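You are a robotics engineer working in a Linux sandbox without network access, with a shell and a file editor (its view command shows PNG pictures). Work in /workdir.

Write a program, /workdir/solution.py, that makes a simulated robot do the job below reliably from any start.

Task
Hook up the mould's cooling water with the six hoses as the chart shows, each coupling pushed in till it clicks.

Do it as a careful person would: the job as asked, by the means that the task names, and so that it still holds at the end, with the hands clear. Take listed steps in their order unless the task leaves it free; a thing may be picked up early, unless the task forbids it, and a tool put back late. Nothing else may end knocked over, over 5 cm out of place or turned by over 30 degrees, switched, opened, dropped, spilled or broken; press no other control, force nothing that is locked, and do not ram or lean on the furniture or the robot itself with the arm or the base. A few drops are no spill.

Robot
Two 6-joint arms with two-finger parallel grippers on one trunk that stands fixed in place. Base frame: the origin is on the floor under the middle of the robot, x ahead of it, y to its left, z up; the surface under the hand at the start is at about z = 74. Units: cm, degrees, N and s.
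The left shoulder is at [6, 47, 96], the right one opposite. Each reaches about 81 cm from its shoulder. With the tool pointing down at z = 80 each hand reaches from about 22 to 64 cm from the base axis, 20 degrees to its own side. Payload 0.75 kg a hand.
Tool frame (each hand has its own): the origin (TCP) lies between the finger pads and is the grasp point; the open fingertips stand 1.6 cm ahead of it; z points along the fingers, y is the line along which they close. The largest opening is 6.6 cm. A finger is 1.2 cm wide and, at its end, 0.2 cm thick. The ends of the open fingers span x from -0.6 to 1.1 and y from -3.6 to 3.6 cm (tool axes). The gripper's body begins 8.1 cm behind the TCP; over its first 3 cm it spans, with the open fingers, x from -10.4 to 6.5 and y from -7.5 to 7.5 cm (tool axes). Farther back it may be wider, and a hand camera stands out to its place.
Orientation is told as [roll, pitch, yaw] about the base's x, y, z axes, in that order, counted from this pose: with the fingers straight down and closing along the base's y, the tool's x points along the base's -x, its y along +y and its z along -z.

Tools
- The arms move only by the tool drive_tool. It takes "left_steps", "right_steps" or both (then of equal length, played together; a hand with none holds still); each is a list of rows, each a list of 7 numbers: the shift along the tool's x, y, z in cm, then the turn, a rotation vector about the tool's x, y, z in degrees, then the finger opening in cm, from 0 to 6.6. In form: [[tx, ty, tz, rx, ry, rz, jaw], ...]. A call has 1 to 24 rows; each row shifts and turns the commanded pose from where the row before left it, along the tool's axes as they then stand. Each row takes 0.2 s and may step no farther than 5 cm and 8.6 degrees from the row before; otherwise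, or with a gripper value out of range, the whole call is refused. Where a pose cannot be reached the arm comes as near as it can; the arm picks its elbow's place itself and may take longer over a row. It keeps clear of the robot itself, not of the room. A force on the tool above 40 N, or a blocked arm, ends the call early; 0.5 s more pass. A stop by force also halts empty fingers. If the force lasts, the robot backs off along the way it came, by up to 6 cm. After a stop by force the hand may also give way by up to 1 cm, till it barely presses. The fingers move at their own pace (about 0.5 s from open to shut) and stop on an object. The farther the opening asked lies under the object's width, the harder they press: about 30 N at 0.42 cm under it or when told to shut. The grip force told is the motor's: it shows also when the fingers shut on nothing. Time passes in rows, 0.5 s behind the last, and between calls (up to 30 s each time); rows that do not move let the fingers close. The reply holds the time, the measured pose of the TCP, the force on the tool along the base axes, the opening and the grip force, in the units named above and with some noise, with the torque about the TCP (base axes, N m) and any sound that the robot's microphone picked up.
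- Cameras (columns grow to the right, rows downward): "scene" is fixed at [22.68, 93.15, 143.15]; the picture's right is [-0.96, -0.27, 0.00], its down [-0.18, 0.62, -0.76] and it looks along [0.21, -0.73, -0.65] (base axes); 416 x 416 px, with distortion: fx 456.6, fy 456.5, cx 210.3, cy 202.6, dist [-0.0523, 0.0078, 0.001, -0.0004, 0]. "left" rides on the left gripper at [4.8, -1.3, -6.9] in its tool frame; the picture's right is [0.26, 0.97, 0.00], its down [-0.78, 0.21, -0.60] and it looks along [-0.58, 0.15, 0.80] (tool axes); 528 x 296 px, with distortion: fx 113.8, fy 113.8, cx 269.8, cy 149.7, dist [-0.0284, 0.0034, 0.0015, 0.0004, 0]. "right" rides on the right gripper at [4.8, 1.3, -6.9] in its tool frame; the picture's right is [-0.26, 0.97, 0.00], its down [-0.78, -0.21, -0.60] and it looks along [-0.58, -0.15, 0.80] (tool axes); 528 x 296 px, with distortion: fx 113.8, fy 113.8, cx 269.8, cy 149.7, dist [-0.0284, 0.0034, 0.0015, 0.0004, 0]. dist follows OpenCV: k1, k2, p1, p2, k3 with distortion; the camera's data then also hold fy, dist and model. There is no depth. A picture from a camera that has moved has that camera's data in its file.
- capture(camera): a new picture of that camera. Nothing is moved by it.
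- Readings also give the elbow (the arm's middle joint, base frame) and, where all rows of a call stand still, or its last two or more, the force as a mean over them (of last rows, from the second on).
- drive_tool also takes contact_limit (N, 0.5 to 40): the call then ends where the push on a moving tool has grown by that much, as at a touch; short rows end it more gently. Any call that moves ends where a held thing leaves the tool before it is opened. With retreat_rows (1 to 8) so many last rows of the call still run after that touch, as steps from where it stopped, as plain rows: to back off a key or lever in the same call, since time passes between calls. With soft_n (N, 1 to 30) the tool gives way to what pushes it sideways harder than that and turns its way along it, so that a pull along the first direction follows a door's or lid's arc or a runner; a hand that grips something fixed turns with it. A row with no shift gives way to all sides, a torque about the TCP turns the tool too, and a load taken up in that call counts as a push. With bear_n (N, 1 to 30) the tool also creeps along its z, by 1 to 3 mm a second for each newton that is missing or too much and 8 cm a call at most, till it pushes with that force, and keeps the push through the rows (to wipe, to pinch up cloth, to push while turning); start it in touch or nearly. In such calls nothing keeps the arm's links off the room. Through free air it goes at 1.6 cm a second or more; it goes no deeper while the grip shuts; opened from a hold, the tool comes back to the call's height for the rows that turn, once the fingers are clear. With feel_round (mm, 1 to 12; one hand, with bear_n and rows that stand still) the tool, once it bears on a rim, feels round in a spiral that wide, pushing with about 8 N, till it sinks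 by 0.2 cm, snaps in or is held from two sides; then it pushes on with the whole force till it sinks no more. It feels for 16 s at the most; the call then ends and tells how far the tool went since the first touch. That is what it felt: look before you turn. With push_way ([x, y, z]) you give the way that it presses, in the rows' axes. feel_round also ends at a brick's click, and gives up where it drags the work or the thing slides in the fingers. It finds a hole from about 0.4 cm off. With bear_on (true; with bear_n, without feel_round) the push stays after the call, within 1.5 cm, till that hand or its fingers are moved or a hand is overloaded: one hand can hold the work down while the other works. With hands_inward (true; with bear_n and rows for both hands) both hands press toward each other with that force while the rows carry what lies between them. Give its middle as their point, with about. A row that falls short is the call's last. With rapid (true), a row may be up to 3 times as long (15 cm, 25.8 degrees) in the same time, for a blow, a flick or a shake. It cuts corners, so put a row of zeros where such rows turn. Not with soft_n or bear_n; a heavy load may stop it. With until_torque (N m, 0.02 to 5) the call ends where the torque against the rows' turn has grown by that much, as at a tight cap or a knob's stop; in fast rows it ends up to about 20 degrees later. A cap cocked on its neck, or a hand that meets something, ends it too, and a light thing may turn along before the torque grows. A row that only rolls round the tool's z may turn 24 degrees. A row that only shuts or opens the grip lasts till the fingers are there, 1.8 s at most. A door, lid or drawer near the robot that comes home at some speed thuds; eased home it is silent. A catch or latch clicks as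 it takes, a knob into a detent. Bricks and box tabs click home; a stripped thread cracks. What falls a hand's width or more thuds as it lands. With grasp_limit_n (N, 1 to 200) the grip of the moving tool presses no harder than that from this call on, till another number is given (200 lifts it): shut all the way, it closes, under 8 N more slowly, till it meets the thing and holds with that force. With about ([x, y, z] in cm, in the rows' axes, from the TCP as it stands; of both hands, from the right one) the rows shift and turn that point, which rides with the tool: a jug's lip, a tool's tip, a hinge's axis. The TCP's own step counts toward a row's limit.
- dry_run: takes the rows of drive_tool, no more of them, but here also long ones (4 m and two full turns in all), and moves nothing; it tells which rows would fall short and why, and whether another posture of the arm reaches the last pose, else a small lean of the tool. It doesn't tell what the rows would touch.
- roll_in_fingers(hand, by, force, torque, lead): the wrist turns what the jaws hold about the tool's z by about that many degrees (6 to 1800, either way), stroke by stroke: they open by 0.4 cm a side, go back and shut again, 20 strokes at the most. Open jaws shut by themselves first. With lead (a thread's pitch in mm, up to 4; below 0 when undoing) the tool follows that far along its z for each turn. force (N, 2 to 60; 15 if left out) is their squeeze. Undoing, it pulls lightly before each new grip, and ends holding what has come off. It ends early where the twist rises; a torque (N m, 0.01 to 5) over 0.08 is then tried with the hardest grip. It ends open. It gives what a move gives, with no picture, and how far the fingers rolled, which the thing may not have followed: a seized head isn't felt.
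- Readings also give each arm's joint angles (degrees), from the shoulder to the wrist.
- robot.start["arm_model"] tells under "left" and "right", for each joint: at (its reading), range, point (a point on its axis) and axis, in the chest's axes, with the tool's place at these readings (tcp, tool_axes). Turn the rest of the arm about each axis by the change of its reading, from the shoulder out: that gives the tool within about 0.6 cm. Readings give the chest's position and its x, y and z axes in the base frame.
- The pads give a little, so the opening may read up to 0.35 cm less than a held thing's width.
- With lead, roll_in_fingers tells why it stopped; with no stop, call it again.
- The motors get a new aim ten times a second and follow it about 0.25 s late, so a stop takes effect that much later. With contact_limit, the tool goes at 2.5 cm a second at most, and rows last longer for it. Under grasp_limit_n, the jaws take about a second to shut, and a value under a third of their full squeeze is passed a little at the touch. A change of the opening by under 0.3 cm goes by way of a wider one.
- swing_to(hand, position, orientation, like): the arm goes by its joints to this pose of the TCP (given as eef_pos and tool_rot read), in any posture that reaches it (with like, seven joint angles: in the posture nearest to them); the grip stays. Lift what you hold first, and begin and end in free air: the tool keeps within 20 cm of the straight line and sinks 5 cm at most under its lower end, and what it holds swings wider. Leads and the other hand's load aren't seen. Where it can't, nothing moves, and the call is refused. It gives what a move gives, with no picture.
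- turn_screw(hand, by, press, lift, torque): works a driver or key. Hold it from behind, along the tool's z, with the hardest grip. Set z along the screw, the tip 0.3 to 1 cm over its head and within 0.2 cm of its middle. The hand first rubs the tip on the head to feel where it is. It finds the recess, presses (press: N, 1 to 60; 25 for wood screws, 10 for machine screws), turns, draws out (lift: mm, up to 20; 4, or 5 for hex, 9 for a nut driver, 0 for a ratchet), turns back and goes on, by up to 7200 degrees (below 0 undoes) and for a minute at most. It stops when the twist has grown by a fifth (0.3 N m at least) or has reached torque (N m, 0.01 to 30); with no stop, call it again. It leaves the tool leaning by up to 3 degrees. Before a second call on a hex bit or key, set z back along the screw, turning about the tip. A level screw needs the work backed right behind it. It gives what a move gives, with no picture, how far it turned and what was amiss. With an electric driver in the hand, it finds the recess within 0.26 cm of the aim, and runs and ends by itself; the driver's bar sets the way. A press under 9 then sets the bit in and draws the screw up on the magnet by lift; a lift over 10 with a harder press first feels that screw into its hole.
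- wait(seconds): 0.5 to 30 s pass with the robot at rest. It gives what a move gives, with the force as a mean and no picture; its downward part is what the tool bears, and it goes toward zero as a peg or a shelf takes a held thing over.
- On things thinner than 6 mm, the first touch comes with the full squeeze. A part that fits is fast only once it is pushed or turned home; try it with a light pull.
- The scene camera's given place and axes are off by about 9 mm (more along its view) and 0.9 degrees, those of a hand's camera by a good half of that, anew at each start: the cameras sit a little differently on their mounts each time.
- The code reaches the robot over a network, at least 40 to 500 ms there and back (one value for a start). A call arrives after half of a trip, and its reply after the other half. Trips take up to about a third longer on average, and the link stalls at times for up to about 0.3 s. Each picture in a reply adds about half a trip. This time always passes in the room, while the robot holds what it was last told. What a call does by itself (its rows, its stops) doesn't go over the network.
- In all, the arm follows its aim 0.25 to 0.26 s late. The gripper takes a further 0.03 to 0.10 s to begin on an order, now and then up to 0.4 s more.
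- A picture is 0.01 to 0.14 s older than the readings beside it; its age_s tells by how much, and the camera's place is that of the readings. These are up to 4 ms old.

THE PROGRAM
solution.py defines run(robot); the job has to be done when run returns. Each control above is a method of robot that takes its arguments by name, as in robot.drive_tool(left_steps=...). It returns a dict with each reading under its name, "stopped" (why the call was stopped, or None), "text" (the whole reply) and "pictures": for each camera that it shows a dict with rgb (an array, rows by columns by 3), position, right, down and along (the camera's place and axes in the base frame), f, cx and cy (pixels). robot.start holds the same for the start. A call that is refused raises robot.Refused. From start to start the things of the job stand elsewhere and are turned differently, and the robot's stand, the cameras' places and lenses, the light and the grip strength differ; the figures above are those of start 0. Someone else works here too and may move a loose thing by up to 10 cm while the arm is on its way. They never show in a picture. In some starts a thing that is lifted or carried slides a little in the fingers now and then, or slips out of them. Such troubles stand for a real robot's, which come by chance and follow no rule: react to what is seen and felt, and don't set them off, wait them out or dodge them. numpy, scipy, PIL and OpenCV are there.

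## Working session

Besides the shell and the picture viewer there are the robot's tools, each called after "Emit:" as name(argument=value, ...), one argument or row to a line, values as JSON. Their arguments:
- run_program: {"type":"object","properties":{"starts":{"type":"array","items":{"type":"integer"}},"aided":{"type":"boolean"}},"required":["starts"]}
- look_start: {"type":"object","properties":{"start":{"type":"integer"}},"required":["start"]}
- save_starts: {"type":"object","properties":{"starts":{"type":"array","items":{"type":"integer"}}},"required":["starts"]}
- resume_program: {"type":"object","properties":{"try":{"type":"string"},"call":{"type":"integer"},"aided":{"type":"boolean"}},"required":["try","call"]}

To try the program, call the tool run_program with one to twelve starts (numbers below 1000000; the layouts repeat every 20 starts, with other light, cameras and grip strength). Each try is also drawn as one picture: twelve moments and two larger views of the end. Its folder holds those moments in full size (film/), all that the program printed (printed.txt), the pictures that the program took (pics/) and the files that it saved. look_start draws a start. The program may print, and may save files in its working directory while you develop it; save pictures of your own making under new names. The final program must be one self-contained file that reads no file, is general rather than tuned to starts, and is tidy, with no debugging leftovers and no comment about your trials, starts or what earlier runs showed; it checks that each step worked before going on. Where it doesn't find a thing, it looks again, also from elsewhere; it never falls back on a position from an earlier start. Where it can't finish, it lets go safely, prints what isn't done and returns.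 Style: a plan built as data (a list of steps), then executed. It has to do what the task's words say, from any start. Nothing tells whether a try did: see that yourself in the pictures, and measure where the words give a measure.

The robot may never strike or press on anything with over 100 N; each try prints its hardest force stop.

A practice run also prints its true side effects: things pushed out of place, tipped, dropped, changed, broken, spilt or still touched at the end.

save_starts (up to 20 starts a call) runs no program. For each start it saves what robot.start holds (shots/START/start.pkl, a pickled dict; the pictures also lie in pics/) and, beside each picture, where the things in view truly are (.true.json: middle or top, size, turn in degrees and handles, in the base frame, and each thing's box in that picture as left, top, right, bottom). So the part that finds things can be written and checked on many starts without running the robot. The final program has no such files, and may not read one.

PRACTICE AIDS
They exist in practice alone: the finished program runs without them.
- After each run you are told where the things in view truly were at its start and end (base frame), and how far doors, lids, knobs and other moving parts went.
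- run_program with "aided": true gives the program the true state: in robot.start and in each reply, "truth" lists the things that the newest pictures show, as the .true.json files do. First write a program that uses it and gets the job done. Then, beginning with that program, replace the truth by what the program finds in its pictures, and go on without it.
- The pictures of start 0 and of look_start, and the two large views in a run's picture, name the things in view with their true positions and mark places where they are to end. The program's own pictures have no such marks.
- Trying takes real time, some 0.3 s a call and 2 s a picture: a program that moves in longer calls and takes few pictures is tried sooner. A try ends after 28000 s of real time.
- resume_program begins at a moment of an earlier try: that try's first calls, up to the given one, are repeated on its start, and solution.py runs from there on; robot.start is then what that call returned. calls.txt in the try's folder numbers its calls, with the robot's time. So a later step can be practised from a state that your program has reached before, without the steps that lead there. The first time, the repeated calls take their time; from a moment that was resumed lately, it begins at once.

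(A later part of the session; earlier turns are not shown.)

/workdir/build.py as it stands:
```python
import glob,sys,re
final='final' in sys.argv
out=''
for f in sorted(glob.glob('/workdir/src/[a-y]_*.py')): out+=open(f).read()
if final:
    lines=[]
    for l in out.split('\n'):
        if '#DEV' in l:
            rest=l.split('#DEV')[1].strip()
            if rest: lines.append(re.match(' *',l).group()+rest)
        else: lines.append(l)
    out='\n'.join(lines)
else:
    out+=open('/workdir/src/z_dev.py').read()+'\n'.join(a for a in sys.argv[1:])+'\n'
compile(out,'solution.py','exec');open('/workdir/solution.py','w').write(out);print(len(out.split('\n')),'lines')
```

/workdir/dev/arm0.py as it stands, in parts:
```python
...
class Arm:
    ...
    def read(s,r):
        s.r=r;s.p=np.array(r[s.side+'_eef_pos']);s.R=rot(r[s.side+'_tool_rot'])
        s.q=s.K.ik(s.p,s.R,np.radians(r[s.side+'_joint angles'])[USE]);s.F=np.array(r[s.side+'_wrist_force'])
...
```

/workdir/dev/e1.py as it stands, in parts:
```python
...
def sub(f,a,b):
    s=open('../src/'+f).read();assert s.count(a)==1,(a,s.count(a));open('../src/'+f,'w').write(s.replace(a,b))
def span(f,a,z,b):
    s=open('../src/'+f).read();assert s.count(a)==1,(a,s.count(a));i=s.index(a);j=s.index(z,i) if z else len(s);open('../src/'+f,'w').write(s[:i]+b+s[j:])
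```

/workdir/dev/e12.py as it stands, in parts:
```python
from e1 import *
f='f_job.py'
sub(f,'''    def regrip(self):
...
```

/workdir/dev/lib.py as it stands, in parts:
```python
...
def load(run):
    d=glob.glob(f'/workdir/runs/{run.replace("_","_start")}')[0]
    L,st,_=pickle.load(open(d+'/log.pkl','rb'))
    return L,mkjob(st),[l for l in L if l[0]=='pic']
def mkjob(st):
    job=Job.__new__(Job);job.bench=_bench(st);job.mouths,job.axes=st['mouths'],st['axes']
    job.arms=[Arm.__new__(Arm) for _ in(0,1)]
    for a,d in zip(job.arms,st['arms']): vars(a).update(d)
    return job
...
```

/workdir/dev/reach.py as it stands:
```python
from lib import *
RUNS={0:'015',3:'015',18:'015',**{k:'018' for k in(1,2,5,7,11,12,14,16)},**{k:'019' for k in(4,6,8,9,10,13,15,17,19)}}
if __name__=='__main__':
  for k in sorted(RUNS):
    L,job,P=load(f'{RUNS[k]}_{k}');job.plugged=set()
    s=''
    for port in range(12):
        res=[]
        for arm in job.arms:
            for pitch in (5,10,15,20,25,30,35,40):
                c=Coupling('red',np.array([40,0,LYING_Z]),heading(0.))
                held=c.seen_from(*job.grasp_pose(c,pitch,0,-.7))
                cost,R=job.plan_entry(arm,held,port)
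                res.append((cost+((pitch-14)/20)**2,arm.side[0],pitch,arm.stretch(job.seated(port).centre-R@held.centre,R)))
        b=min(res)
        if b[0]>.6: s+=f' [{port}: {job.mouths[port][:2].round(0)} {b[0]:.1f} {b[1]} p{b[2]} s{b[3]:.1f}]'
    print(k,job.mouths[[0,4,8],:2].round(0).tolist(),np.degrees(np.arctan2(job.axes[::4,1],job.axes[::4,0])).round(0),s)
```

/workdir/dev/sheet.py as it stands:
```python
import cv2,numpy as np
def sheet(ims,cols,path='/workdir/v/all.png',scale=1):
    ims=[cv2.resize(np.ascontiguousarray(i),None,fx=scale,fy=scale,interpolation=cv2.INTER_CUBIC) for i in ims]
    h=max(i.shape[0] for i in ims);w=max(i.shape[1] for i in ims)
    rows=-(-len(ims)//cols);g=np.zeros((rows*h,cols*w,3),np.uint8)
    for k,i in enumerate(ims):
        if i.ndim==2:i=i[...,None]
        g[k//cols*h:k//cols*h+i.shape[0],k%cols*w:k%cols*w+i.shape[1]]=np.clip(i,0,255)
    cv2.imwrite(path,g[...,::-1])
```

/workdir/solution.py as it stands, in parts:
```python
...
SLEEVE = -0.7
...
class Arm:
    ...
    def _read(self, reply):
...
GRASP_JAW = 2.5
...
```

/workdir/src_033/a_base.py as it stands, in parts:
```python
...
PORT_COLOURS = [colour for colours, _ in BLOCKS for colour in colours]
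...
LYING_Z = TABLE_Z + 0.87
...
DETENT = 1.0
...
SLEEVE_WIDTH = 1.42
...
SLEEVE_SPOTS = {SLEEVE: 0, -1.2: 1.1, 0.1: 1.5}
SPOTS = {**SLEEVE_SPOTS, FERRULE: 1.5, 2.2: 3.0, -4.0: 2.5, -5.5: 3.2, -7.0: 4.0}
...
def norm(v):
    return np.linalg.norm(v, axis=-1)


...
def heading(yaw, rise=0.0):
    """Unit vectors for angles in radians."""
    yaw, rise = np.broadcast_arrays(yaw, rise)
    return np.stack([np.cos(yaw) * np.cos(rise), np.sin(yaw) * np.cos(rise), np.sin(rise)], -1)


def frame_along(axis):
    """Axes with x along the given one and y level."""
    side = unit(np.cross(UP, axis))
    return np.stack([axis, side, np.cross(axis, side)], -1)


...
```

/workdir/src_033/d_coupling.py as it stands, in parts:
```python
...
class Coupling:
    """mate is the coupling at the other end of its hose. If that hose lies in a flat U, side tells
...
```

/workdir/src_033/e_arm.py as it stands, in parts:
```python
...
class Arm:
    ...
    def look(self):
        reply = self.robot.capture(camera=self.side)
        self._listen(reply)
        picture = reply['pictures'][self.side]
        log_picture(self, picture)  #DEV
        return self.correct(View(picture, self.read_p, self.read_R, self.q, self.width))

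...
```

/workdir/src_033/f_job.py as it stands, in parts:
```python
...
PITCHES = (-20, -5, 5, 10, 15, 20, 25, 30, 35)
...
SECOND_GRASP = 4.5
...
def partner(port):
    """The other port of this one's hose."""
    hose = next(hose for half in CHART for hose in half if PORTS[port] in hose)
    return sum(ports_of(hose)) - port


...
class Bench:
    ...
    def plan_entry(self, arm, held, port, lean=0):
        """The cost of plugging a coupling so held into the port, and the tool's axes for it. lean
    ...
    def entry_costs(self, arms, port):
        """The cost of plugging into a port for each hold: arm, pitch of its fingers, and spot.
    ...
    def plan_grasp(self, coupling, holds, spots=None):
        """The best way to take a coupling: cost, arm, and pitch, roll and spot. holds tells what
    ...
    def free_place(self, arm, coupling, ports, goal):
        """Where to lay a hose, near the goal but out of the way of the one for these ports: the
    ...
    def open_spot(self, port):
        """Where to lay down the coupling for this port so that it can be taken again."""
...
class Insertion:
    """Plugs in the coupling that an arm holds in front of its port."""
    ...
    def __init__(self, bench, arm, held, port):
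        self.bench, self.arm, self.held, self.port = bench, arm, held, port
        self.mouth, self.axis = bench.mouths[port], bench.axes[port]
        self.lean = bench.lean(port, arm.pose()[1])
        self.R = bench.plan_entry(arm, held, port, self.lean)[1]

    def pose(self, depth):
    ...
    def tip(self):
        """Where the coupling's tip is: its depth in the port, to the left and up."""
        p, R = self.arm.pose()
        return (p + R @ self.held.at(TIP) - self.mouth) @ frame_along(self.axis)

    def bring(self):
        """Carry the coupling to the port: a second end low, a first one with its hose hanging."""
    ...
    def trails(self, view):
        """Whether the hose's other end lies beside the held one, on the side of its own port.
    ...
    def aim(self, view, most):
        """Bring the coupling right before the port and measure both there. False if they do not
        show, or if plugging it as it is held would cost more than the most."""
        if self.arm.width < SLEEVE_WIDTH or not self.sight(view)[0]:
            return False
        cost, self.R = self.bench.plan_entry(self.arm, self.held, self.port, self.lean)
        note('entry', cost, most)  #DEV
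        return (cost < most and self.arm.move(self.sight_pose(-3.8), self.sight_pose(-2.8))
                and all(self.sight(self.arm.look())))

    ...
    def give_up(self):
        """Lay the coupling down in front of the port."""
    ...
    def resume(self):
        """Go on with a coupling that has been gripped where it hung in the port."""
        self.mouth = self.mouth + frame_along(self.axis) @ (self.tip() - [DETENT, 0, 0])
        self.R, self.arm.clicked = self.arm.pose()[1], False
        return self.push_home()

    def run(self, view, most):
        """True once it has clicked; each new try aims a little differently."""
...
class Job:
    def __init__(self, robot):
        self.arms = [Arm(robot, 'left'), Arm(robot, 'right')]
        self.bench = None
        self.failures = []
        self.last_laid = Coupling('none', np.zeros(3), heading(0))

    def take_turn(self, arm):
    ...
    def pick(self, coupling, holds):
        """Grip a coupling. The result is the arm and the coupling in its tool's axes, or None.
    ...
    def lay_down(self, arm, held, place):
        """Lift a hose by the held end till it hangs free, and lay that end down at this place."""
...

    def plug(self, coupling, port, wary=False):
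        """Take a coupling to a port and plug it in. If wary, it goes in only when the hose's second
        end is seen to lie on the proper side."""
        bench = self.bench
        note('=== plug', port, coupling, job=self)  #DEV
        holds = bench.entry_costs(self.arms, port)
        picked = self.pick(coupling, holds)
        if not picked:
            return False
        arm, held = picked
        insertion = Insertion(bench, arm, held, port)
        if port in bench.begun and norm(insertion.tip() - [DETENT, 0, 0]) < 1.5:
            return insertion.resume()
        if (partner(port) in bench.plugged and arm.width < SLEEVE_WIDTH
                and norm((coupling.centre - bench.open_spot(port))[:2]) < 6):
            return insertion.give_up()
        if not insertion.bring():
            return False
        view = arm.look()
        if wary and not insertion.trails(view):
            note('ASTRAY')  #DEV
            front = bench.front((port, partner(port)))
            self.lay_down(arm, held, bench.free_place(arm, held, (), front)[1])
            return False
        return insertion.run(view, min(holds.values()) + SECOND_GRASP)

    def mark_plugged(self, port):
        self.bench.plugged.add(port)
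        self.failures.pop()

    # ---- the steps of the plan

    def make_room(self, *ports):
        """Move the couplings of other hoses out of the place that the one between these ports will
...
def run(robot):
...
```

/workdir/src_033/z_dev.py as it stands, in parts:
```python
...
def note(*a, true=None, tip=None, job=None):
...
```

View /workdir/v/all.png

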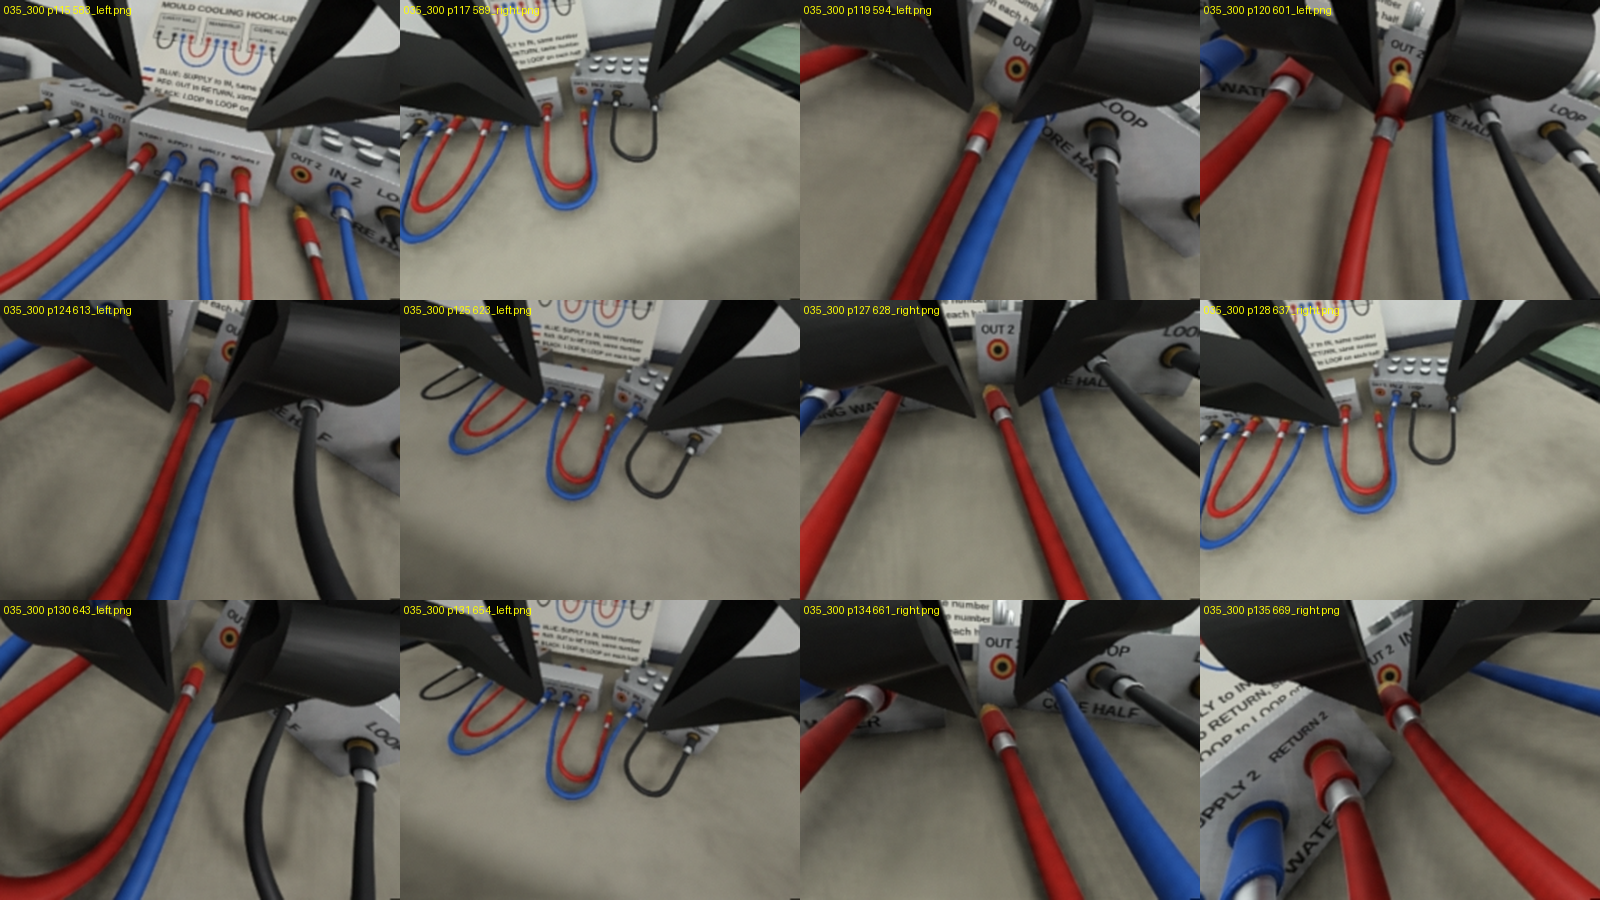

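```bash
cd /workdir/dev; cat plans.py; ls ../runs/*/log.pkl | sed 's/.*runs.//; s/.log.pkl//' | tail -50 | tr '\n' ' '
```

```text
from reach import *
import io,contextlib
for k in ([int(a) for a in sys.argv[1:]] or sorted(RUNS)):
    L,job,P=load(f'{RUNS[k]}_{k}');b=job.bench;b.plugged=set();b.loose=[];t=time.time()
    with contextlib.redirect_stdout(io.StringIO()): plan=make_plan(b,job.arms)
    s=f'{k:2d} {time.time()-t:.0f}s'
    for _,p,o in plan[1:12:3]:
        s+=f' | L{b.landing_cost(p,b.plugged):.1f}'+' S'*int(b.sweep(p,b.plugged).any())+(lambda d:f' d{d:.0f}' if d<-.5 else '')(b.detour(p,b.plugged)@b.axes[p])+f' {p}>{o}'
        b.plugged|={p,o}
    s=s.ljust(72)
    for half in CHART:
        B,R=map(ports_of,half[:2])
        s+=' | BF %.1f'%min(b.landing_cost(p,B) for p in R)+' RF %.1f'%min(b.landing_cost(p,R) for p in B)
    print(s,flush=True)
027_start107 027_start111 027_start115 027_start118 027_start120 027_start124 027_start128 027_start129 027_start136 027_start137 028_start140 028_start141 028_start142 028_start143 028_start145 028_start146 028_start150 028_start152 028_start153 028_start156 028_start157 028_start159 030_start162 030_start202 031_start137 031_start142 031_start157 031_start162 031_start182 031_start202 032_start157 032_start162 032_start177 032_start182 032_start202 032_start222 033_start162 033_start182 033_start222 033_start242 034_start167 034_start168 034_start171 034_start173 034_start176 034_start179 034_start180 034_start197 034_start262 034_start282 
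```

```bash
cd /workdir/dev; cat > loop.py <<'E'
from lib import *
import io,contextlib,re
RUNS={}
for f in sorted(glob.glob('../runs/02[78]_*/log.pkl')+glob.glob('../runs/034_*/log.pkl')):
    r,s=f.split('/')[2].split('_start');RUNS[int(s)%20]=r+'_'+s
CASES={}
if __name__=='__main__':
  for k in sorted(RUNS):
    L,job,P=load(RUNS[k]);seen=set();CASES[k]=[]
    for i,l in enumerate(L):
        if l[0]=='note' and l[1].startswith('=== plug'):
            port=int(l[1].split()[2]);st=L[i+1][2]
            if partner(port) in st['plugged'] and port not in seen:
                seen.add(port)
                n=[float(x) for x in re.findall(r'-?\d+\.?\d*',l[1])][1:]
                CASES[k].append((port,st,n))
  pickle.dump(CASES,open('cases.pkl','wb'));print({k:len(v) for k,v in CASES.items()})
E
python3 loop.py; cat > loop2.py <<'E'
from lib import *
C=pickle.load(open('cases.pkl','rb'))
for k in [int(a) for a in sys.argv[1:]] or sorted(C):
    for port,st,n in C[k]:
        job=mkjob(st);b=job.bench;b.loose=[]
        holds=b.entry_costs(job.arms,port);least=min(holds.values())
        good={h:c for h,c in holds.items() if c<least+SECOND_GRASP}
        s=f'{k:2d} >{port:2d} least {least:4.1f}';worst=0
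        for place in (np.r_[n[:2],LYING_Z],np.r_[b.open_spot(port)[:2],LYING_Z]):
            c=Coupling(PORT_COLOURS[port],place,heading(np.radians(n[3])))
            for h in (holds,good):
                cost,arm,g=b.plan_grasp(c,h);worst=max(worst,cost)
                s+=f' | {cost:4.1f} {arm.side[0]} {g} +{holds[arm,g[0],g[2]]-least:.1f}'
            s+=f' {(place-b.mouths[port])@frame_along(b.axes[port])[:,:2]} ||'
        if worst>2.5: print(s,flush=True)
E
time python3 loop2.py
```

```text
{0: 6, 1: 6, 2: 6, 3: 6, 4: 6, 5: 6, 6: 6, 7: 6, 8: 6, 9: 6, 10: 6, 11: 6, 12: 6, 13: 6, 15: 6, 16: 6, 17: 6, 18: 6, 19: 6}
 0 > 8 least  0.7 |  3.3 r (30, -6, -0.7) +0.2 |  3.3 r (30, -6, -0.7) +0.2 [-7.32 -0.51] || |  1.7 r (25, 0, -0.7) +0.0 |  1.7 r (25, 0, -0.7) +0.0 [-8.03 -0.59] ||
 2 > 3 least  6.4 |  4.4 l (25, -28, -0.7) +0.4 |  4.4 l (25, -28, -0.7) +0.4 [-6.58  3.37] || |  4.1 l (25, -28, -0.7) +0.4 |  4.1 l (25, -28, -0.7) +0.4 [-6.85  3.72] ||
 2 > 2 least  2.4 |  3.7 l (20, -28, -0.7) +0.5 |  3.7 l (20, -28, -0.7) +0.5 [-9.65  0.32] || |  3.4 l (20, -28, -0.7) +0.5 |  3.4 l (20, -28, -0.7) +0.5 [-8.64  1.39] ||
 9 > 6 least  0.2 |  3.6 l (20, -28, -0.7) +0.7 |  3.6 l (20, -28, -0.7) +0.7 [-11.6   -5.68] || |  4.3 l (15, -28, -0.7) +1.2 |  4.3 l (15, -28, -0.7) +1.2 [-10.77  -6.53] ||
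10 > 2 least  0.1 |  3.1 r (35, 0, -0.7) +1.9 |  3.1 r (35, 0, -0.7) +1.9 [-5.15 -3.31] || |  3.0 r (30, 0, -0.7) +2.3 |  3.0 r (30, 0, -0.7) +2.3 [-4.54 -4.81] ||
11 > 5 least  0.4 |  3.9 r (20, 28, -0.7) +0.8 |  3.9 r (20, 28, -0.7) +0.8 [-12.61   5.08] || |  4.6 l (15, 0, -0.7) +24.6 |  5.0 r (15, 28, -0.7) +1.5 [-12.4    6.41] ||
16 > 2 least  0.2 |  4.1 r (35, 0, -0.7) +2.7 |  4.1 r (35, 0, -0.7) +2.7 [-4.64 -3.77] || |  3.9 r (35, 0, -0.7) +2.7 |  3.9 r (35, 0, -0.7) +2.7 [-5.33 -5.38] ||
real	1m28.006s
user	1m28.108s
sys	0m0.064s
```

```bash
cd /workdir/dev; cat > loop3.py <<'E'
from lib import *
C=pickle.load(open('cases.pkl','rb'))
port,st,n=[c for c in C[0] if c[0]==8][0]
job=mkjob(st);b=job.bench;b.loose=[]
holds=b.entry_costs(job.arms,port);least=min(holds.values())
for arm in job.arms:
    for spot in SLEEVE_SPOTS: print(arm.side,spot,np.array([holds[arm,p,spot] for p in PITCHES]))
print(n,b.open_spot(port))
for dy in (0.5,0,-0.5,-1):
  for dx in (0,1):
    c=Coupling('red',np.r_[b.open_spot(port)[:2]+[dx,dy],LYING_Z],heading(np.radians(n[3])))
    s=f'{dx} {dy}'
    for arm in job.arms:
      for spot in SLEEVE_SPOTS:
        cost,a,g=b.plan_grasp(c,{h:v for h,v in holds.items() if v==least or h[0] is arm},{s:0 if s==spot else 50 for s in SPOTS})
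        s+=f' | {cost:4.1f} {a.side[0]} {g} +{holds[a,g[0],g[2]]-least:.1f}'
    print(s)
E
python3 loop3.py
```

```text
left -0.7 [25.   25.   25.   25.   25.   25.   25.   17.05  8.41]
left -1.2 [25. 25. 25. 25. 25. 25. 25. inf inf]
left 0.1 [25.   25.   25.   25.   25.   25.   25.   25.   14.22]
right -0.7 [25.   23.41  1.06  0.94  0.92  0.71  0.7   0.89  1.09]
right -1.2 [25.   20.09  0.97  0.93  0.75  0.67  0.65   inf   inf]
right 0.1 [25.   25.    6.45  1.93  1.24  0.97  0.93  1.15  1.69]
[49.42, -2.27, 76.08, 2.0, -3.0, 0.71] [48.74 -2.02 78.2 ]
0 0.5 |  6.7 l (30, -12, -0.7) +16.4 |  2.6 r (25, 0, -1.2) +0.0 |  9.9 l (35, -6, 0.1) +13.6 |  0.7 r (25, 6, -0.7) +0.0 |  1.8 r (20, 6, -1.2) +0.0 |  3.6 r (25, 6, 0.1) +0.3
1 0.5 |  8.5 l (35, -6, -0.7) +7.8 |  3.3 r (25, 0, -1.2) +0.0 | 10.6 l (35, -6, 0.1) +13.6 |  2.3 r (30, 0, -0.7) +0.2 |  2.8 r (20, 6, -1.2) +0.0 |  4.6 r (30, 0, 0.1) +0.5
0 0 |  7.1 l (30, -12, -0.7) +16.4 |  4.2 r (25, 0, -1.2) +0.0 |  9.0 l (30, -12, 0.1) +24.3 |  1.7 r (25, 0, -0.7) +0.0 |  2.9 r (20, 0, -1.2) +0.0 |  4.6 r (25, 0, 0.1) +0.3
1 0 |  7.6 l (30, -12, -0.7) +16.4 |  3.3 r (25, 0, -1.2) +0.0 |  9.8 l (35, -12, 0.1) +13.6 |  3.0 r (20, 0, -0.7) +0.1 |  3.3 r (25, 0, -1.2) +0.0 |  6.2 r (30, -6, 0.1) +0.5
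0 -0.5 |  6.8 l (30, -20, -0.7) +16.4 |  3.7 r (25, -6, -1.2) +0.0 |  9.4 l (30, -12, 0.1) +24.3 |  3.0 r (30, -6, -0.7) +0.2 |  3.7 r (25, -6, -1.2) +0.0 |  5.7 r (30, -6, 0.1) +0.5
1 -0.5 |  8.1 l (30, -12, -0.7) +16.4 |  4.6 r (25, -6, -1.2) +0.0 | 10.1 l (30, -12, 0.1) +24.3 |  5.1 r (30, -6, -0.7) +0.2 |  4.6 r (25, -6, -1.2) +0.0 |  7.5 r (30, -6, 0.1) +0.5
0 -1 |  6.9 l (25, -20, -0.7) +24.3 |  5.8 r (25, -12, -1.2) +0.0 |  8.9 l (25, -20, 0.1) +24.3 |  5.3 r (30, -12, -0.7) +0.2 |  5.8 r (25, -12, -1.2) +0.0 |  8.0 r (30, -12, 0.1) +0.5
1 -1 |  7.5 l (30, -20, -0.7) +16.4 |  7.3 r (25, -12, -1.2) +0.0 |  9.8 l (35, -20, 0.1) +13.6 |  6.2 r (25, -12, -0.7) +0.0 |  7.3 r (25, -12, -1.2) +0.0 |  9.9 r (30, -12, 0.1) +0.5
```

```bash
cd /workdir/dev; cat > pat.py <<'E'
import glob,sys,re
for d in sorted(sum((glob.glob(f'../runs/{a}*') for a in sys.argv[1:]),[])):
    n=0;ns=[]
    for l in open(d+'/calls.txt'):
        if l.split()[3]=='capture': ns.append(n);n=0
        else:n+=1
    out=[];k=10
    while k<len(ns):
        if 4<=ns[k]<=8 and k+2<len(ns) and ns[k+1]==1 and ns[k+2]>=13: out.append('OK');k+=3
        else:
            out.append('.' if ns[k]<=2 else f'[{ns[k]}p{k}]');k+=1
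    print(d[-3:],''.join(out))
E
python3 pat.py 035 036; python3 sum.py $(ls -d ../runs/02[78]_* ../runs/034_* | sed 's/.*runs.//; s/start//') | grep -E ' RG' | cut -c1-200
```

```text
300 ...[7p13]...OK..OK...OK..[4p33].OK...[7p41]....OK..OK..OK..[5p61].[11p63][6p64].....[6p70][4p71]..[6p74][4p75]..[9p78]..[6p81][4p82]..[9p85]..[7p88][5p89]......OK..OK...OK..OK.....[6p120][4p121]...[9p125]..[8p128]..[10p131]...OK..
301 ....[7p14].....[8p20]....[9p25]..OK..OK...[5p39].[9p41].[14p43]..OK.....[8p54]....OK..OK...OK..OK...OK..OK..OK..OK..
302 ......[10p16]...OK..OK...[8p31]........[9p40]..OK..OK...[8p54]....[7p59]...OK..OK...OK..OK..OK..OK..OK..OK..
303 ...[7p13]....[8p18]....OK..OK...OK..OK...[8p45]....OK..OK...OK..OK..OK..OK...OK..OK..
304 ....[8p14]...OK..OK...OK..OK..[7p39].....OK...OK..OK..OK..OK...OK..OK..OK..
305 ...[9p13]....[9p18].......OK..OK...OK..OK....[9p49].....OK..OK...OK..OK..OK..OK..OK..OK..
306 ...[8p13].......OK[13p24]..OK...OK..OK...[7p44]....OK..OK...OK..OK..OK..OK..OK..[4p85].OK..
307 ...[7p13]...OK..OK...OK..OK..[8p38]...OK..OK...OK..OK..OK..OK...OK..OK..
308 ...[7p13]...OK..OK...OK..OK...[7p39]....OK..OK...OK..[6p60].OK...OK..OK......OK..OK..
309 ...[7p13]...OK..OK..OK..OK..[9p37]...OK..OK...OK..OK..OK..OK..OK..OK..
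310 ...[7p13]...[8p17]...OK..[4p26].[11p28].[16p30]...[8p34]..OK..[4p42].[9p44].[16p46]....[8p51]....OK..OK...OK..OK..OK..OK...OK..OK..
311 ....[8p14]...OK[12p21]..OK[14p27]..OK..OK[13p38]....[7p43]...[5p47][4p48]..OK..OK...OK..OK...OK..OK...OK..OK..
312 ....[7p14]...[8p18]..OK..OK...OK..OK..[9p42]...OK..OK....OK..OK..OK..OK...OK..OK..
313 ....[8p14]...OK..OK....[9p30]....OK..OK....[7p47]...OK[13p54]..OK...OK..OK...OK..OK..OK..OK..
314 ...[7p13]...[8p17].....[10p23]...[8p27]..[5p30].[9p32].[14p34]..OK..OK..[4p47].[11p49].[16p51]...[8p55]....[8p60]..OK..OK...OK..OK......OK..OK..OK..OK..
315 ...[8p13]....[8p18]...OK..OK...OK..OK...[7p44]....OK..OK...OK..OK..OK..OK..OK..OK..
316 ...[7p13]....[8p18]...[8p22]..OK..OK...[7p36]..OK..[6p44].OK...[8p52]....OK..OK...OK..OK..OK..OK...OK..OK..
317 ...[9p13].........[9p23]..[9p26]..OK..OK....[8p41]....OK..OK...[9p57]...[7p61]....OK[12p69]..OK...OK..OK..OK..OK......[4p102].[9p104].[11p106].[14p108]..OK..
318 ...[7p13].....[8p19]....OK..OK...OK..OK...[8p46]....[5p51].[9p53].[17p55]..OK.......OK..OK..OK..OK...OK..OK..
319 .......[8p17]....OK..OK...[8p33]......[8p40]....[8p45].......[9p53]..OK..OK...[8p67]....[8p72]..OK..OK...OK....OK...OK..OK..OK..OK..
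166 c69 p19 L1 >5 r k0.5 p20 r6 h21 h20 P23@1.9 RG1.11 P25@1.5!
306 c144 p31 L1 >4 r k1.0 p30 r6 h30?0.59 h30?0.57 P26@2.0 RG1.11 P23@1.4!
672 c345 p67 L1 >11 r k1.6 p25 h22?0.61 h22?0.62 P25@2.0 RG1.12 P14@1.4!
744 c386 p74 L2 >1 l k0.0 p15 t8 h16 h15 P23@1.9 RG1.13 P14@1.4!
108 c53 p15 L1 >5 r k3.6 p20 r28 h17 h17 P25@1.9 RG1.13 P25@1.9!
496 c305 p65 L2 >1 l k0.2 p5 down[0.06, -0.1, 0.66] t8 h3 h4 P25@1.4 Xc327<stopped in row 1 (left hand): forc> P26@1.5 Xc329<stopped in row 1 (left hand): forc> P27@1.5 RG1.32 P26@1.4!
200 c102 p27 L1 >2 l k3.5 p15 r-28 h17 h17 P26@1.8 Xc127<stopped in row 1 (left hand): held> P26@3.1 RG1.11 P25@1.6!
300 c163 p37 L1 >4 r k3.1 p25 r28 t3 h27 h27 P25@1.6 Xc189<stopped in row 1 (right hand): hel> P26@3.1 Xc190<stopped in row 1 (right hand): hel> RG1.66 RG1.11 P25@1.8!
374 c213 p43 L1 >3 r k2.4 p35 r12 h35?0.64 h35?0.60 P23@2.2 Xc234<stopped in row 1 (right hand): hel> RG1.11 P23@1.5!
156 c69 p24 L2 >5 l k0.3 p20 t11 h20 h20 P23@2.1 RG1.09 P23@1.8!
391 c215 p51 L2 >6 r k1.9 p20 t9 h16 h15 P14@0.2 h15 h14 P19@0.4 h14 h14 P25@2.3 RG1.1 P23@2.0!
636 c301 p78 L2 >3 l k0.9 p25 t5 h25 h26 SWEEP [-1.41  7.88  4.5 ] P25@1.5 Xc328<stopped in row 1 (left hand): forc> P26@3.2 Xc329<stopped in row 1 (left hand): held> RG1.09 P25@1.8!
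723 c348 p84 L1 >4 r k1.0 p25 down[0.23, 0.43, 0.78] h18 h18 P23@1.9 RG1.1 P19@1.4!
```

```bash
cd /workdir/dev; cat > e13.py <<'E'
from e1 import *
F='f_job.py'
sub(F,"        self.R = bench.plan_entry(arm, held, port, self.lean)[1]\n","        self.cost, self.R = bench.plan_entry(arm, held, port, self.lean)\n")
sub(F,"""        cost, self.R = self.bench.plan_entry(self.arm, self.held, self.port, self.lean)
        note('entry', cost, most)  #DEV
        return (cost < most and self.arm""","""        self.cost, self.R = self.bench.plan_entry(self.arm, self.held, self.port, self.lean)
        note('entry', self.cost, most)  #DEV
        return (self.cost < most and self.arm""")
sub(F,"""        self.failures = []
""","""        self.failures = []
        self.only_shifted = False
""")
span(F,"    def plug(self, coupling, port, wary=False):","    def mark_plugged",'''    def plug(self, coupling, port, wary=False):
        """Take a coupling to a port and plug it in. If wary, it goes in only when the hose's second
        end is seen to lie on the proper side. A hold that serves only to shift it to a better place
        is not taken twice running."""
        bench = self.bench
        note('=== plug', port, coupling, job=self)  #DEV
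        holds = bench.entry_costs(self.arms, port)
        most = min(holds.values()) + SECOND_GRASP
        if self.only_shifted:
            note('DIRECT')  #DEV
            holds = {hold: cost for hold, cost in holds.items() if cost < most - 1}
        picked, self.only_shifted = self.pick(coupling, holds), False
        if not picked:
            return False
        arm, held = picked
        insertion = Insertion(bench, arm, held, port)
        if port in bench.begun and norm(insertion.tip() - [DETENT, 0, 0]) < 1.5:
            return insertion.resume()
        self.only_shifted = arm.width < SLEEVE_WIDTH or insertion.cost > most
        if (partner(port) in bench.plugged and arm.width < SLEEVE_WIDTH
                and norm((coupling.centre - bench.open_spot(port))[:2]) < 6):
            return insertion.give_up()
        if not insertion.bring():
            return False
        view = arm.look()
        if wary and not insertion.trails(view):
            note('ASTRAY')  #DEV
            front = bench.front((port, partner(port)))
            self.lay_down(arm, held, bench.free_place(arm, held, (), front)[1])
            return False
        return insertion.run(view, most)

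''')
sub(F,"""        self.bench.plugged.add(port)
        self.failures.pop()
""","""        self.bench.plugged.add(port)
        self.failures.pop()
        self.only_shifted = False
""")
E
python3 e13.py; cd ..; diff src/f_job.py src_033/f_job.py; python3 build.py TRIES=5 STEPS=12; grep -n -B1 -A3 'capture' runs/035_start300/calls.txt | sed -n '/5[56][0-9]\.[0-9] s/p' | head -30
```

```text
421c421
<         self.cost, self.R = bench.plan_entry(arm, held, port, self.lean)
---
>         self.R = bench.plan_entry(arm, held, port, self.lean)[1]
485,487c485,487
<         self.cost, self.R = self.bench.plan_entry(self.arm, self.held, self.port, self.lean)
<         note('entry', self.cost, most)  #DEV
<         return (self.cost < most and self.arm.move(self.sight_pose(-3.8), self.sight_pose(-2.8))
---
>         cost, self.R = self.bench.plan_entry(self.arm, self.held, self.port, self.lean)
>         note('entry', cost, most)  #DEV
>         return (cost < most and self.arm.move(self.sight_pose(-3.8), self.sight_pose(-2.8))
627d626
<         self.only_shifted = False
856,857c855
<         end is seen to lie on the proper side. A hold that serves only to shift it to a better place
<         is not taken twice running."""
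---
>         end is seen to lie on the proper side."""
861,865c859
<         most = min(holds.values()) + SECOND_GRASP
<         if self.only_shifted:
<             note('DIRECT')  #DEV
<             holds = {hold: cost for hold, cost in holds.items() if cost < most - 1}
<         picked, self.only_shifted = self.pick(coupling, holds), False
---
>         picked = self.pick(coupling, holds)
872d865
<         self.only_shifted = arm.width < SLEEVE_WIDTH or insertion.cost > most
884c877
<         return insertion.run(view, most)
---
>         return insertion.run(view, min(holds.values()) + SECOND_GRASP)
889d881
<         self.only_shifted = False
1918 lines
296-296 550.9 s drive_tool
297-297 552.7 s drive_tool
298-298 554.1 s drive_tool
301-301 559.1 s drive_tool
302:302 559.5 s capture
303-303 561.4 s drive_tool
304:304 561.7 s capture
305-305 563.5 s drive_tool
306:306 563.9 s capture
307-307 566.3 s drive_tool
308-308 568.9 s drive_tool
309:309 569.3 s capture
```

Emit:
run_program(
  starts=[300,311],
  aided=true,
)

```text
start 300: the program ran to its end; ended at 508 s after 276 calls; force stops 0; side effects: none; picture: runs/037_start300/film.png
truly, at the start (base frame, cm): black hose middle [46.5, 57.3, 74.6]; hose coupling middle [56.1, 57.3, 74.9], turned -112.0 degrees; hose coupling middle [53.4, 50.6, 74.9], turned -112.0 degrees; red hose middle [34.3, 38.8, 74.6]; hose coupling middle [44.6, 39.0, 74.9], turned -109.0 degrees; hose coupling middle [42.2, 32.2, 74.9], turned -109.0 degrees; blue hose middle [33.0, 19.2, 74.6]; hose coupling middle [45.4, 17.9, 74.9], turned -113.0 degrees; hose coupling middle [42.7, 11.3, 74.9], turned -113.0 degrees; blue hose middle [26.4, 3.1, 74.6]; hose coupling middle [38.8, 4.0, 74.9], turned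 -103.0 degrees; hose coupling middle [37.3, -3.0, 74.9], turned -102.0 degrees; red hose middle [29.7, -9.9, 74.6]; hose coupling middle [39.8, -8.4, 74.9], turned -102.0 degrees; hose coupling middle [38.4, -15.4, 74.9], turned -102.0 degrees; black hose middle [33.9, -29.4, 74.6]
truly, at the end (base frame, cm): black hose middle [46.5, 57.3, 74.6]; hose coupling middle [56.1, 57.3, 74.9], turned -112.0 degrees; hose coupling middle [53.4, 50.6, 74.9], turned -112.0 degrees; red hose middle [43.2, 21.1, 77.6]; hose coupling middle [54.0, 23.4, 78.2], turned -98.0 degrees; hose coupling middle [51.4, 16.3, 78.2], turned -90.0 degrees; blue hose middle [41.6, 21.2, 77.0]; hose coupling middle [54.6, 27.4, 78.2], turned -96.0 degrees; hose coupling middle [51.4, 12.2, 78.2], turned -93.0 degrees; blue hose middle [40.8, 1.0, 76.7]; hose coupling middle [51.4, 7.9, 78.2], turned -89.0 degrees; hose coupling middle [52.8, -7.9, 78.1], turned -116.0 degrees; red hose middle [43.9, 0.4, 76.9]; hose coupling middle [51.4, 3.8, 78.2], turned -92.0 degrees; hose coupling middle [54.7, -4.3, 78.1], turned -112.0 degrees; black hose middle [33.9, -29.4, 74.6]
Not connected: cavity outer LOOP, cavity inner LOOP, core inner LOOP, core outer LOOP

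start 311: the program ran to its end; ended at 543 s after 330 calls; force stops 1, the hardest at 40 N; side effects: none; picture: runs/037_start311/film.png
truly, at the start (base frame, cm): black hose middle [50.8, 39.5, 74.6]; hose coupling middle [60.3, 39.8, 74.9], turned -110.0 degrees; hose coupling middle [57.8, 33.0, 74.9], turned -110.0 degrees; red hose middle [34.3, 26.6, 74.6]; hose coupling middle [44.1, 29.6, 74.9], turned -94.0 degrees; hose coupling middle [43.7, 22.4, 74.9], turned -94.0 degrees; blue hose middle [32.6, 5.5, 74.6]; hose coupling middle [44.9, 3.0, 74.9], turned -118.0 degrees; hose coupling middle [41.5, -3.3, 74.9], turned -118.0 degrees; blue hose middle [39.8, -6.9, 75.6]; hose coupling middle [51.1, -2.6, 74.9], turned -86.0 degrees; hose coupling middle [51.9, -9.9, 75.0], turned -84.0 degrees; red hose middle [38.5, -22.4, 74.6]; hose coupling middle [48.8, -23.0, 74.9], turned -113.0 degrees; hose coupling middle [45.9, -29.6, 74.9], turned -113.0 degrees; black hose middle [29.0, -44.8, 74.6]
truly, at the end (base frame, cm): black hose middle [50.8, 39.5, 74.6]; hose coupling middle [60.3, 39.8, 74.9], turned -110.0 degrees; hose coupling middle [57.8, 33.0, 74.9], turned -110.0 degrees; red hose middle [44.6, 4.7, 77.7]; hose coupling middle [51.3, 9.8, 78.2], turned -99.0 degrees; hose coupling middle [56.4, 1.3, 78.2], turned -90.0 degrees; blue hose middle [43.1, 5.2, 76.9]; hose coupling middle [52.1, 13.8, 78.2], turned -98.0 degrees; hose coupling middle [56.4, -2.8, 78.2], turned -92.0 degrees; blue hose middle [45.7, -16.8, 78.8]; hose coupling middle [56.4, -7.2, 78.1], turned -87.0 degrees; hose coupling middle [57.3, -24.8, 78.2], turned -81.0 degrees; red hose middle [46.9, -16.8, 77.6]; hose coupling middle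 [56.4, -11.3, 78.2], turned -89.0 degrees; hose coupling middle [56.5, -20.8, 78.2], turned -78.0 degrees; black hose middle [29.0, -44.8, 74.6]
Not connected: cavity outer LOOP, cavity inner LOOP, core inner LOOP, core outer LOOP
```

```bash
cd /workdir/dev; python3 sum.py 037_300 037_311; cd ..; echo 037_start300 > resume.txt; python3 build.py TRIES=5 STEPS=12; cat >> solution.py <<'E'
_old_resumed = resumed
def resumed(job):
    _old_resumed(job)
    for a in job.arms:
        a._read(a.robot.start); a.aim = a.q + a.lags.mean(1); a.lag_doubt = a.lag_doubt + 0.4
    job.arms[1].jaw = GRASP_JAW
    job.bench.begun.add(8)
    job.failures.append((np.array([49.4, -2.5, 75]), SLEEVE))
    return True
E
```

```text
## 037_300
68 c25 p10 L2 >5 l k0.0 p15 t10 h17 h17 P26@1.3!
118 c55 p15 L1 >2 l k0.0 p15 h17 h17 P23@1.2!
165 c84 p20 L2 >4 l k0.0 p15 t5 h16 h16 SWEEP [-0.01 -8.    4.5 ] P23@1.3!
216 c113 p25 L1 >3 l k0.0 p15 h19 h19 P23@1.2!
264 c143 p31 L1 >P r k0.0 p15
301 c160 p36 L2 >6 l k0.1 p15 t11 h17 h17 P23@1.2!
362 c191 p41 L1 >9 r k0.3 p15 r6 h17 h16 P23@1.3!
409 c220 p46 L2 >7 r k0.7 p25 t h25 h26 SWEEP [-0.67  6.12  4.5 ] P23@1.3!
460 c249 p51 L1 >8 r k4.6 p30 r-6 h30 h30 P25@1.3! L 0
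## 037_311
65 c27 p11 L1 >P r k0.9 p15
104 c44 p15 L2 >2 l k0.0 p15 t11 h16 h16 P26@2.2!
149 c76 p20 L1 >5 r k3.5 p20 r28 DEEPER [0.18 0.34 0.13] [-7.1 -9.5  5.6] h18 h17 P23@2.1 RG1.15 P23@1.5!
216 c119 p26 L2 >3 l k0.4 p15 r6 t5 h9 h10 P25@1.7!
257 c147 p31 L1 >4 l k1.1 p35 h32?0.55 E2.12 h32?0.63 P27@2.1! Xc174<stopped in row 1 (left hand): forc> P27@2.2!
312 c184 p38 L1 >P r k0.0 p15
348 c203 p44 L2 >6 r k1.2 p20 t8 h-4 E13.72 FAIL
378 c218 p48 L1 >6 r k1.3 p20 t10 h16 h15 P23@1.5!
420 c247 p53 L1 >9 r k0.0 p15 h17 h17 P19@1.3!
461 c275 p59 L2 >7 r k1.0 p15 t5 h17 h17 P25@2.2!
506 c305 p64 L1 >8 r k0.1 p20 h22 h22 P23@1.2! L 0
1918 lines
```

Emit:
resume_program(
  try="035_start300",
  call=306,
  aided=true,
)

```text
start 300: the program ran to its end; ended at 703 s after 59 calls; force stops 0; side effects: none; picture: runs/038_start300/film.png
truly, at the start (base frame, cm): black hose middle [46.5, 57.3, 74.6]; hose coupling middle [56.1, 57.3, 74.9], turned -112.0 degrees; hose coupling middle [53.4, 50.6, 74.9], turned -112.0 degrees; red hose middle [34.3, 38.8, 74.6]; hose coupling middle [44.6, 39.0, 74.9], turned -109.0 degrees; hose coupling middle [42.2, 32.2, 74.9], turned -109.0 degrees; blue hose middle [33.0, 19.2, 74.6]; hose coupling middle [45.4, 17.9, 74.9], turned -113.0 degrees; hose coupling middle [42.7, 11.3, 74.9], turned -113.0 degrees; blue hose middle [26.4, 3.1, 74.6]; hose coupling middle [38.8, 4.0, 74.9], turned -103.0 degrees; hose coupling middle [37.3, -3.0, 74.9], turned -102.0 degrees; red hose middle [29.7, -9.9, 74.6]; hose coupling middle [39.8, -8.4, 74.9], turned -102.0 degrees; hose coupling middle [38.4, -15.4, 74.9], turned -102.0 degrees; black hose middle [33.9, -29.4, 74.6]
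truly, at the end (base frame, cm): black hose middle [46.5, 57.3, 74.6]; hose coupling middle [56.1, 57.3, 74.9], turned -112.0 degrees; hose coupling middle [53.4, 50.6, 74.9], turned -112.0 degrees; red hose middle [43.2, 21.1, 77.5]; hose coupling middle [54.0, 23.4, 78.2], turned -99.0 degrees; hose coupling middle [51.4, 16.3, 78.2], turned -90.0 degrees; blue hose middle [41.6, 21.2, 77.0]; hose coupling middle [54.6, 27.4, 78.2], turned -96.0 degrees; hose coupling middle [51.4, 12.2, 78.2], turned -92.0 degrees; blue hose middle [40.8, 1.0, 76.7]; hose coupling middle [51.4, 7.9, 78.2], turned -89.0 degrees; hose coupling middle [52.8, -7.9, 78.1], turned -116.0 degrees; red hose middle [43.9, 0.4, 77.0]; hose coupling middle [51.4, 3.8, 78.2], turned -93.0 degrees; hose coupling middle [54.7, -4.3, 78.1], turned -114.0 degrees; black hose middle [33.9, -29.4, 74.6]
Not connected: cavity outer LOOP, cavity inner LOOP, core inner LOOP, core outer LOOP
```

```bash
cd /workdir/dev; cut -c1-190 ../runs/038_start300/notes.txt
```

```text
0 c249 p-1 cost 1.23
0 c249 p-1 plan [('plug_first_end', 5, 2), ('plug_first_end', 4, 3), ('plug_first_end', 6, 9), ('plug_first_end', 7, 8), ('plug_first_end', 10, 11), ('plug_first_end', 1, 0)]
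590 c252 p0 doubt [a(42.16 -25.45 75.48 y-5 r-4 f0.77), a(51.78 -5.37 76.95 y74 r-17 f0.40)] [[82.96 21.94] [21.94 82.66]] [[ 0.   -2.25] [-0.43 -0.9 ]]
590 c252 p0 doubt [d(51.50 -3.35 74.79 y1 r2 f0.66), d(51.51 3.37 78.20 y-0 r0 f1.00)] [[83.56  7.04] [ 7.04 83.56]] [[ 0.04 -3.1 ] [ 3.15  0.  ]]
590 c252 p0 choices [d(51.50 -3.35 74.79 y1 r2 f0.66)] [d(51.50 -3.35 74.79 y1 r2 f0.66)]
590 c252 p0 === plug 8 d(51.50 -3.35 74.79 y1 r2 f0.66)
590 c252 p0 grasp 10.38 left 25 -20 -2.65
602 c255 p1 hover d(51.48 -3.25 75.03 y1 r-2 f0.95) TRUE u(51.60 -3.00 74.90 y1 r0 f1.00)
602 c255 p1 grasp 5.43 35 -20 spot -0.70
605 c257 p2 near d(51.38 -3.24 75.06 y0 r-2 f0.88) TRUE u(51.60 -3.00 74.90 y1 r0 f1.00)
610 c259 p2 down [-0.15 -0.09  0.12] [-8.3 10.2  5.5]
613 c261 p2 DEEPER [ 0.07 -0.07  0.12] [-9.2 12.3  5.4]
614 c262 p2 width 1.64 [-0.4  1.  -0.3] 33.00
618 c264 p3 held [-0.22 -0.    1.59] [-0.14 34.88] 0.70 d(48.68 -2.52 77.69 y-27 r-0 f1.00) TRUE u(48.90 -2.50 77.50 y-27 r0 f1.00)
618 c264 p3 port [0.05 0.   0.02] 1.00 [56.39 -5.14 78.22]
618 c264 p3 entry 7.11 5.16
623 c266 p3 FAILED 8
628 c269 p4 doubt [a(40.37 -23.49 78.22 y-10 r-10 f0.80), a(53.89 -5.25 75.66 y88 r-32 f0.52)] [[ 78.94 685.12] [685.12  83.96]] [[ 4.56  4.27] [-1.65  0.  ]]
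628 c269 p4 doubt [d(49.97 -3.41 76.15 y-3 r-1 f0.65), d(51.51 3.37 78.20 y-0 r0 f1.00)] [[83.56  2.9 ] [ 2.9  83.56]] [[ 0.  -3.1] [ 3.1 -0.2]]
628 c269 p4 choices [d(49.97 -3.41 76.15 y-3 r-1 f0.65)] [d(49.97 -3.41 76.15 y-3 r-1 f0.65)]
628 c269 p4 === plug 8 d(49.97 -3.41 76.15 y-3 r-1 f0.65)
628 c269 p4 DIRECT
628 c269 p4 grasp 5.36 right 25 -6 -1.20
639 c272 p5 hover d(51.16 -3.20 75.11 y-3 r-3 f0.95) TRUE u(51.30 -3.00 74.90 y-2 r0 f1.00)
639 c272 p5 grasp 9.06 25 -6 spot -1.20
642 c274 p6 near d(51.15 -3.16 75.09 y-3 r-3 f0.87) TRUE u(51.30 -3.00 74.90 y-2 r0 f1.00)
647 c276 p6 down [0.26 0.33 0.59] [0.5 0.5 2.7]
648 c277 p6 width 0.01 [ 3.9  6.6 -1. ] 25.90
650 c278 p6 FAILED 8
655 c281 p7 doubt [a(42.25 -25.61 75.36 y-6 r-4 f0.77)] [[82.96]] [[0.]]
655 c281 p7 doubt [d(51.96 -1.86 74.71 y4 r-2 f0.70), d(51.51 3.37 78.20 y-0 r0 f1.00)] [[71.19  2.87] [ 2.87 56.69]] [[-4.32 -3.27] [ 3.21  4.14]]
655 c281 p7 choices [d(51.96 -1.86 74.71 y4 r-2 f0.70)] [d(51.96 -1.86 74.71 y4 r-2 f0.70)]
655 c281 p7 === plug 8 d(51.96 -1.86 74.71 y4 r-2 f0.70)
655 c281 p7 grasp 7.34 right 25 0 -1.20
660 c283 p8 hover d(51.99 -1.73 74.89 y5 r-2 f0.95) TRUE u(51.90 -1.50 74.90 y5 r0 f1.00)
660 c283 p8 grasp 5.44 25 0 spot -1.20
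663 c285 p9 near d(51.88 -1.71 75.01 y5 r-2 f0.86) TRUE u(51.90 -1.50 74.90 y5 r0 f1.00)
667 c287 p9 down [-0.07  0.06  0.04] [-9.1 -9.4  3.2]
668 c288 p9 width 1.65 [-1.4 -3.   0.5] 33.10
672 c290 p10 held [-0.89 -0.05  1.79] [ 0.57 24.55] 0.71 d(50.16 -1.34 77.93 y-27 r1 f1.00) TRUE u(50.10 -1.20 78.00 y-26 r0 f1.00)
672 c290 p10 port [-0.05  0.   -0.05] 0.94 [56.33 -5.16 78.16]
672 c290 p10 entry 0.65 5.16
675 c292 p11 held [-0.83 -0.05  1.72] [ 0.78 25.16] 0.68 d(51.22 -1.66 78.48 y-27 r-1 f1.00) TRUE u(51.20 -1.50 78.50 y-28 r-1 f1.00)
675 c292 p11 port [-0.09  0.   -0.05] 0.90 [56.37 -5.18 78.15]
677 c293 p11 lead [-1.91 -0.03 -0.48] [ 8.4 10.4 -5.2] w1.65 TIP [54.67 -4.16 77.8 ] y-27 r0
679 c294 p11 lead [-1.36  0.25  0.07] [ 4.4  6.1 -4.8] w1.65 TIP [55.3  -4.12 78.3 ] y-26 r0
681 c295 p11 lead [-0.79  0.1   0.03] [-1.1 -1.6  2.4] w1.65 TIP [55.7  -4.52 78.3 ] y-26 r0
683 c296 p11 lead [-0.6  -0.08 -0.14] [-9.1 -8.8  1.3] w1.65 TIP [55.77 -4.76 78.05] y-27 r-1
684 c297 p11 lead [-0.43 -0.01 -0.02] [-9.6 -9.4  0.9] w1.65 TIP [55.97 -4.86 78.2 ] y-27 r0
686 c298 p11 enter [-0.32  0.12  0.18] [ 4.3  5.4 -4.4] w1.65 TIP [56.17 -4.76 78.4 ] y-27 r0
688 c299 p11 enter [-0.18  0.44  0.13] [-5.7 -0.8  1.6] w1.65 TIP [56.37 -4.56 78.4 ] y-27 r0
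689 c300 p11 push 7 [ 0.2  -0.08 -0.13] [ 6.9 15.3 -5.9] False w1.67 TIP [56.64 -5.02 78.2 ] y-24 r2
690 c301 p11 push 14 [ 0.64 -0.16  0.12] [-16.1  -6.1  -0.5] False w1.67 TIP [56.92 -5.37 78.25] y-25 r-1
691 c302 p11 push 19 [ 0.88 -0.05  0.07] [-24.5  -4.6   0.4] False w1.65 TIP [57.1  -5.42 78.2 ] y-26 r0
692 c303 p11 push 23 [1.31 0.05 0.02] [-27.1  -5.1   0.8] True w1.65 TIP [57.47 -5.56 78.2 ] y-27 r0
694 c304 p11 push 23 [1.32 0.06 0.01] [-22.5  -6.3  -3.1] True w1.65 TIP [57.47 -5.56 78.2 ] y-27 r0
696 c306 p11 released [-5.4 -5.2 -0.4] w2.54 TIP [57.44 -5.52 78.15] y-24 r1
```

```bash
cd /workdir; cp -r src src_039; python3 build.py final; cp solution.py final_039.py.txt; awk 'length>100' solution.py; grep -nE 'note\(|LOG|DEV|STEPS|truth|open\(|pickle' solution.py; diff solution.py final_035.py.txt; python3 - <<'E'
import ast,re,collections
src=open('/workdir/solution.py').read();t=ast.parse(src)
words=collections.Counter(re.findall(r'[A-Za-z_]\w*',src))
names=[n.name for n in ast.walk(t) if isinstance(n,(ast.FunctionDef,ast.ClassDef))]+[x.id for n in t.body if isinstance(n,ast.Assign) for x in n.targets]
print('unused:',[n for n in names if words[n]<2])
E
```

```text
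1824 lines
1260c1260
<         self.cost, self.R = bench.plan_entry(arm, held, port, self.lean)
---
>         self.R = bench.plan_entry(arm, held, port, self.lean)[1]
1320,1321c1320,1321
<         self.cost, self.R = self.bench.plan_entry(self.arm, self.held, self.port, self.lean)
<         return (self.cost < most and self.arm.move(self.sight_pose(-3.8), self.sight_pose(-2.8))
---
>         cost, self.R = self.bench.plan_entry(self.arm, self.held, self.port, self.lean)
>         return (cost < most and self.arm.move(self.sight_pose(-3.8), self.sight_pose(-2.8))
1452d1451
<         self.only_shifted = False
1669,1670c1668
<         end is seen to lie on the proper side. A hold that serves only to shift it to a better place
<         is not taken twice running."""
---
>         end is seen to lie on the proper side."""
1673,1676c1671
<         most = min(holds.values()) + SECOND_GRASP
<         if self.only_shifted:
<             holds = {hold: cost for hold, cost in holds.items() if cost < most - 1}
<         picked, self.only_shifted = self.pick(coupling, holds), False
---
>         picked = self.pick(coupling, holds)
1683d1677
<         self.only_shifted = arm.width < SLEEVE_WIDTH or insertion.cost > most
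1694c1688
<         return insertion.run(view, most)
---
>         return insertion.run(view, min(holds.values()) + SECOND_GRASP)
1699d1692
<         self.only_shifted = False
unused: []
```

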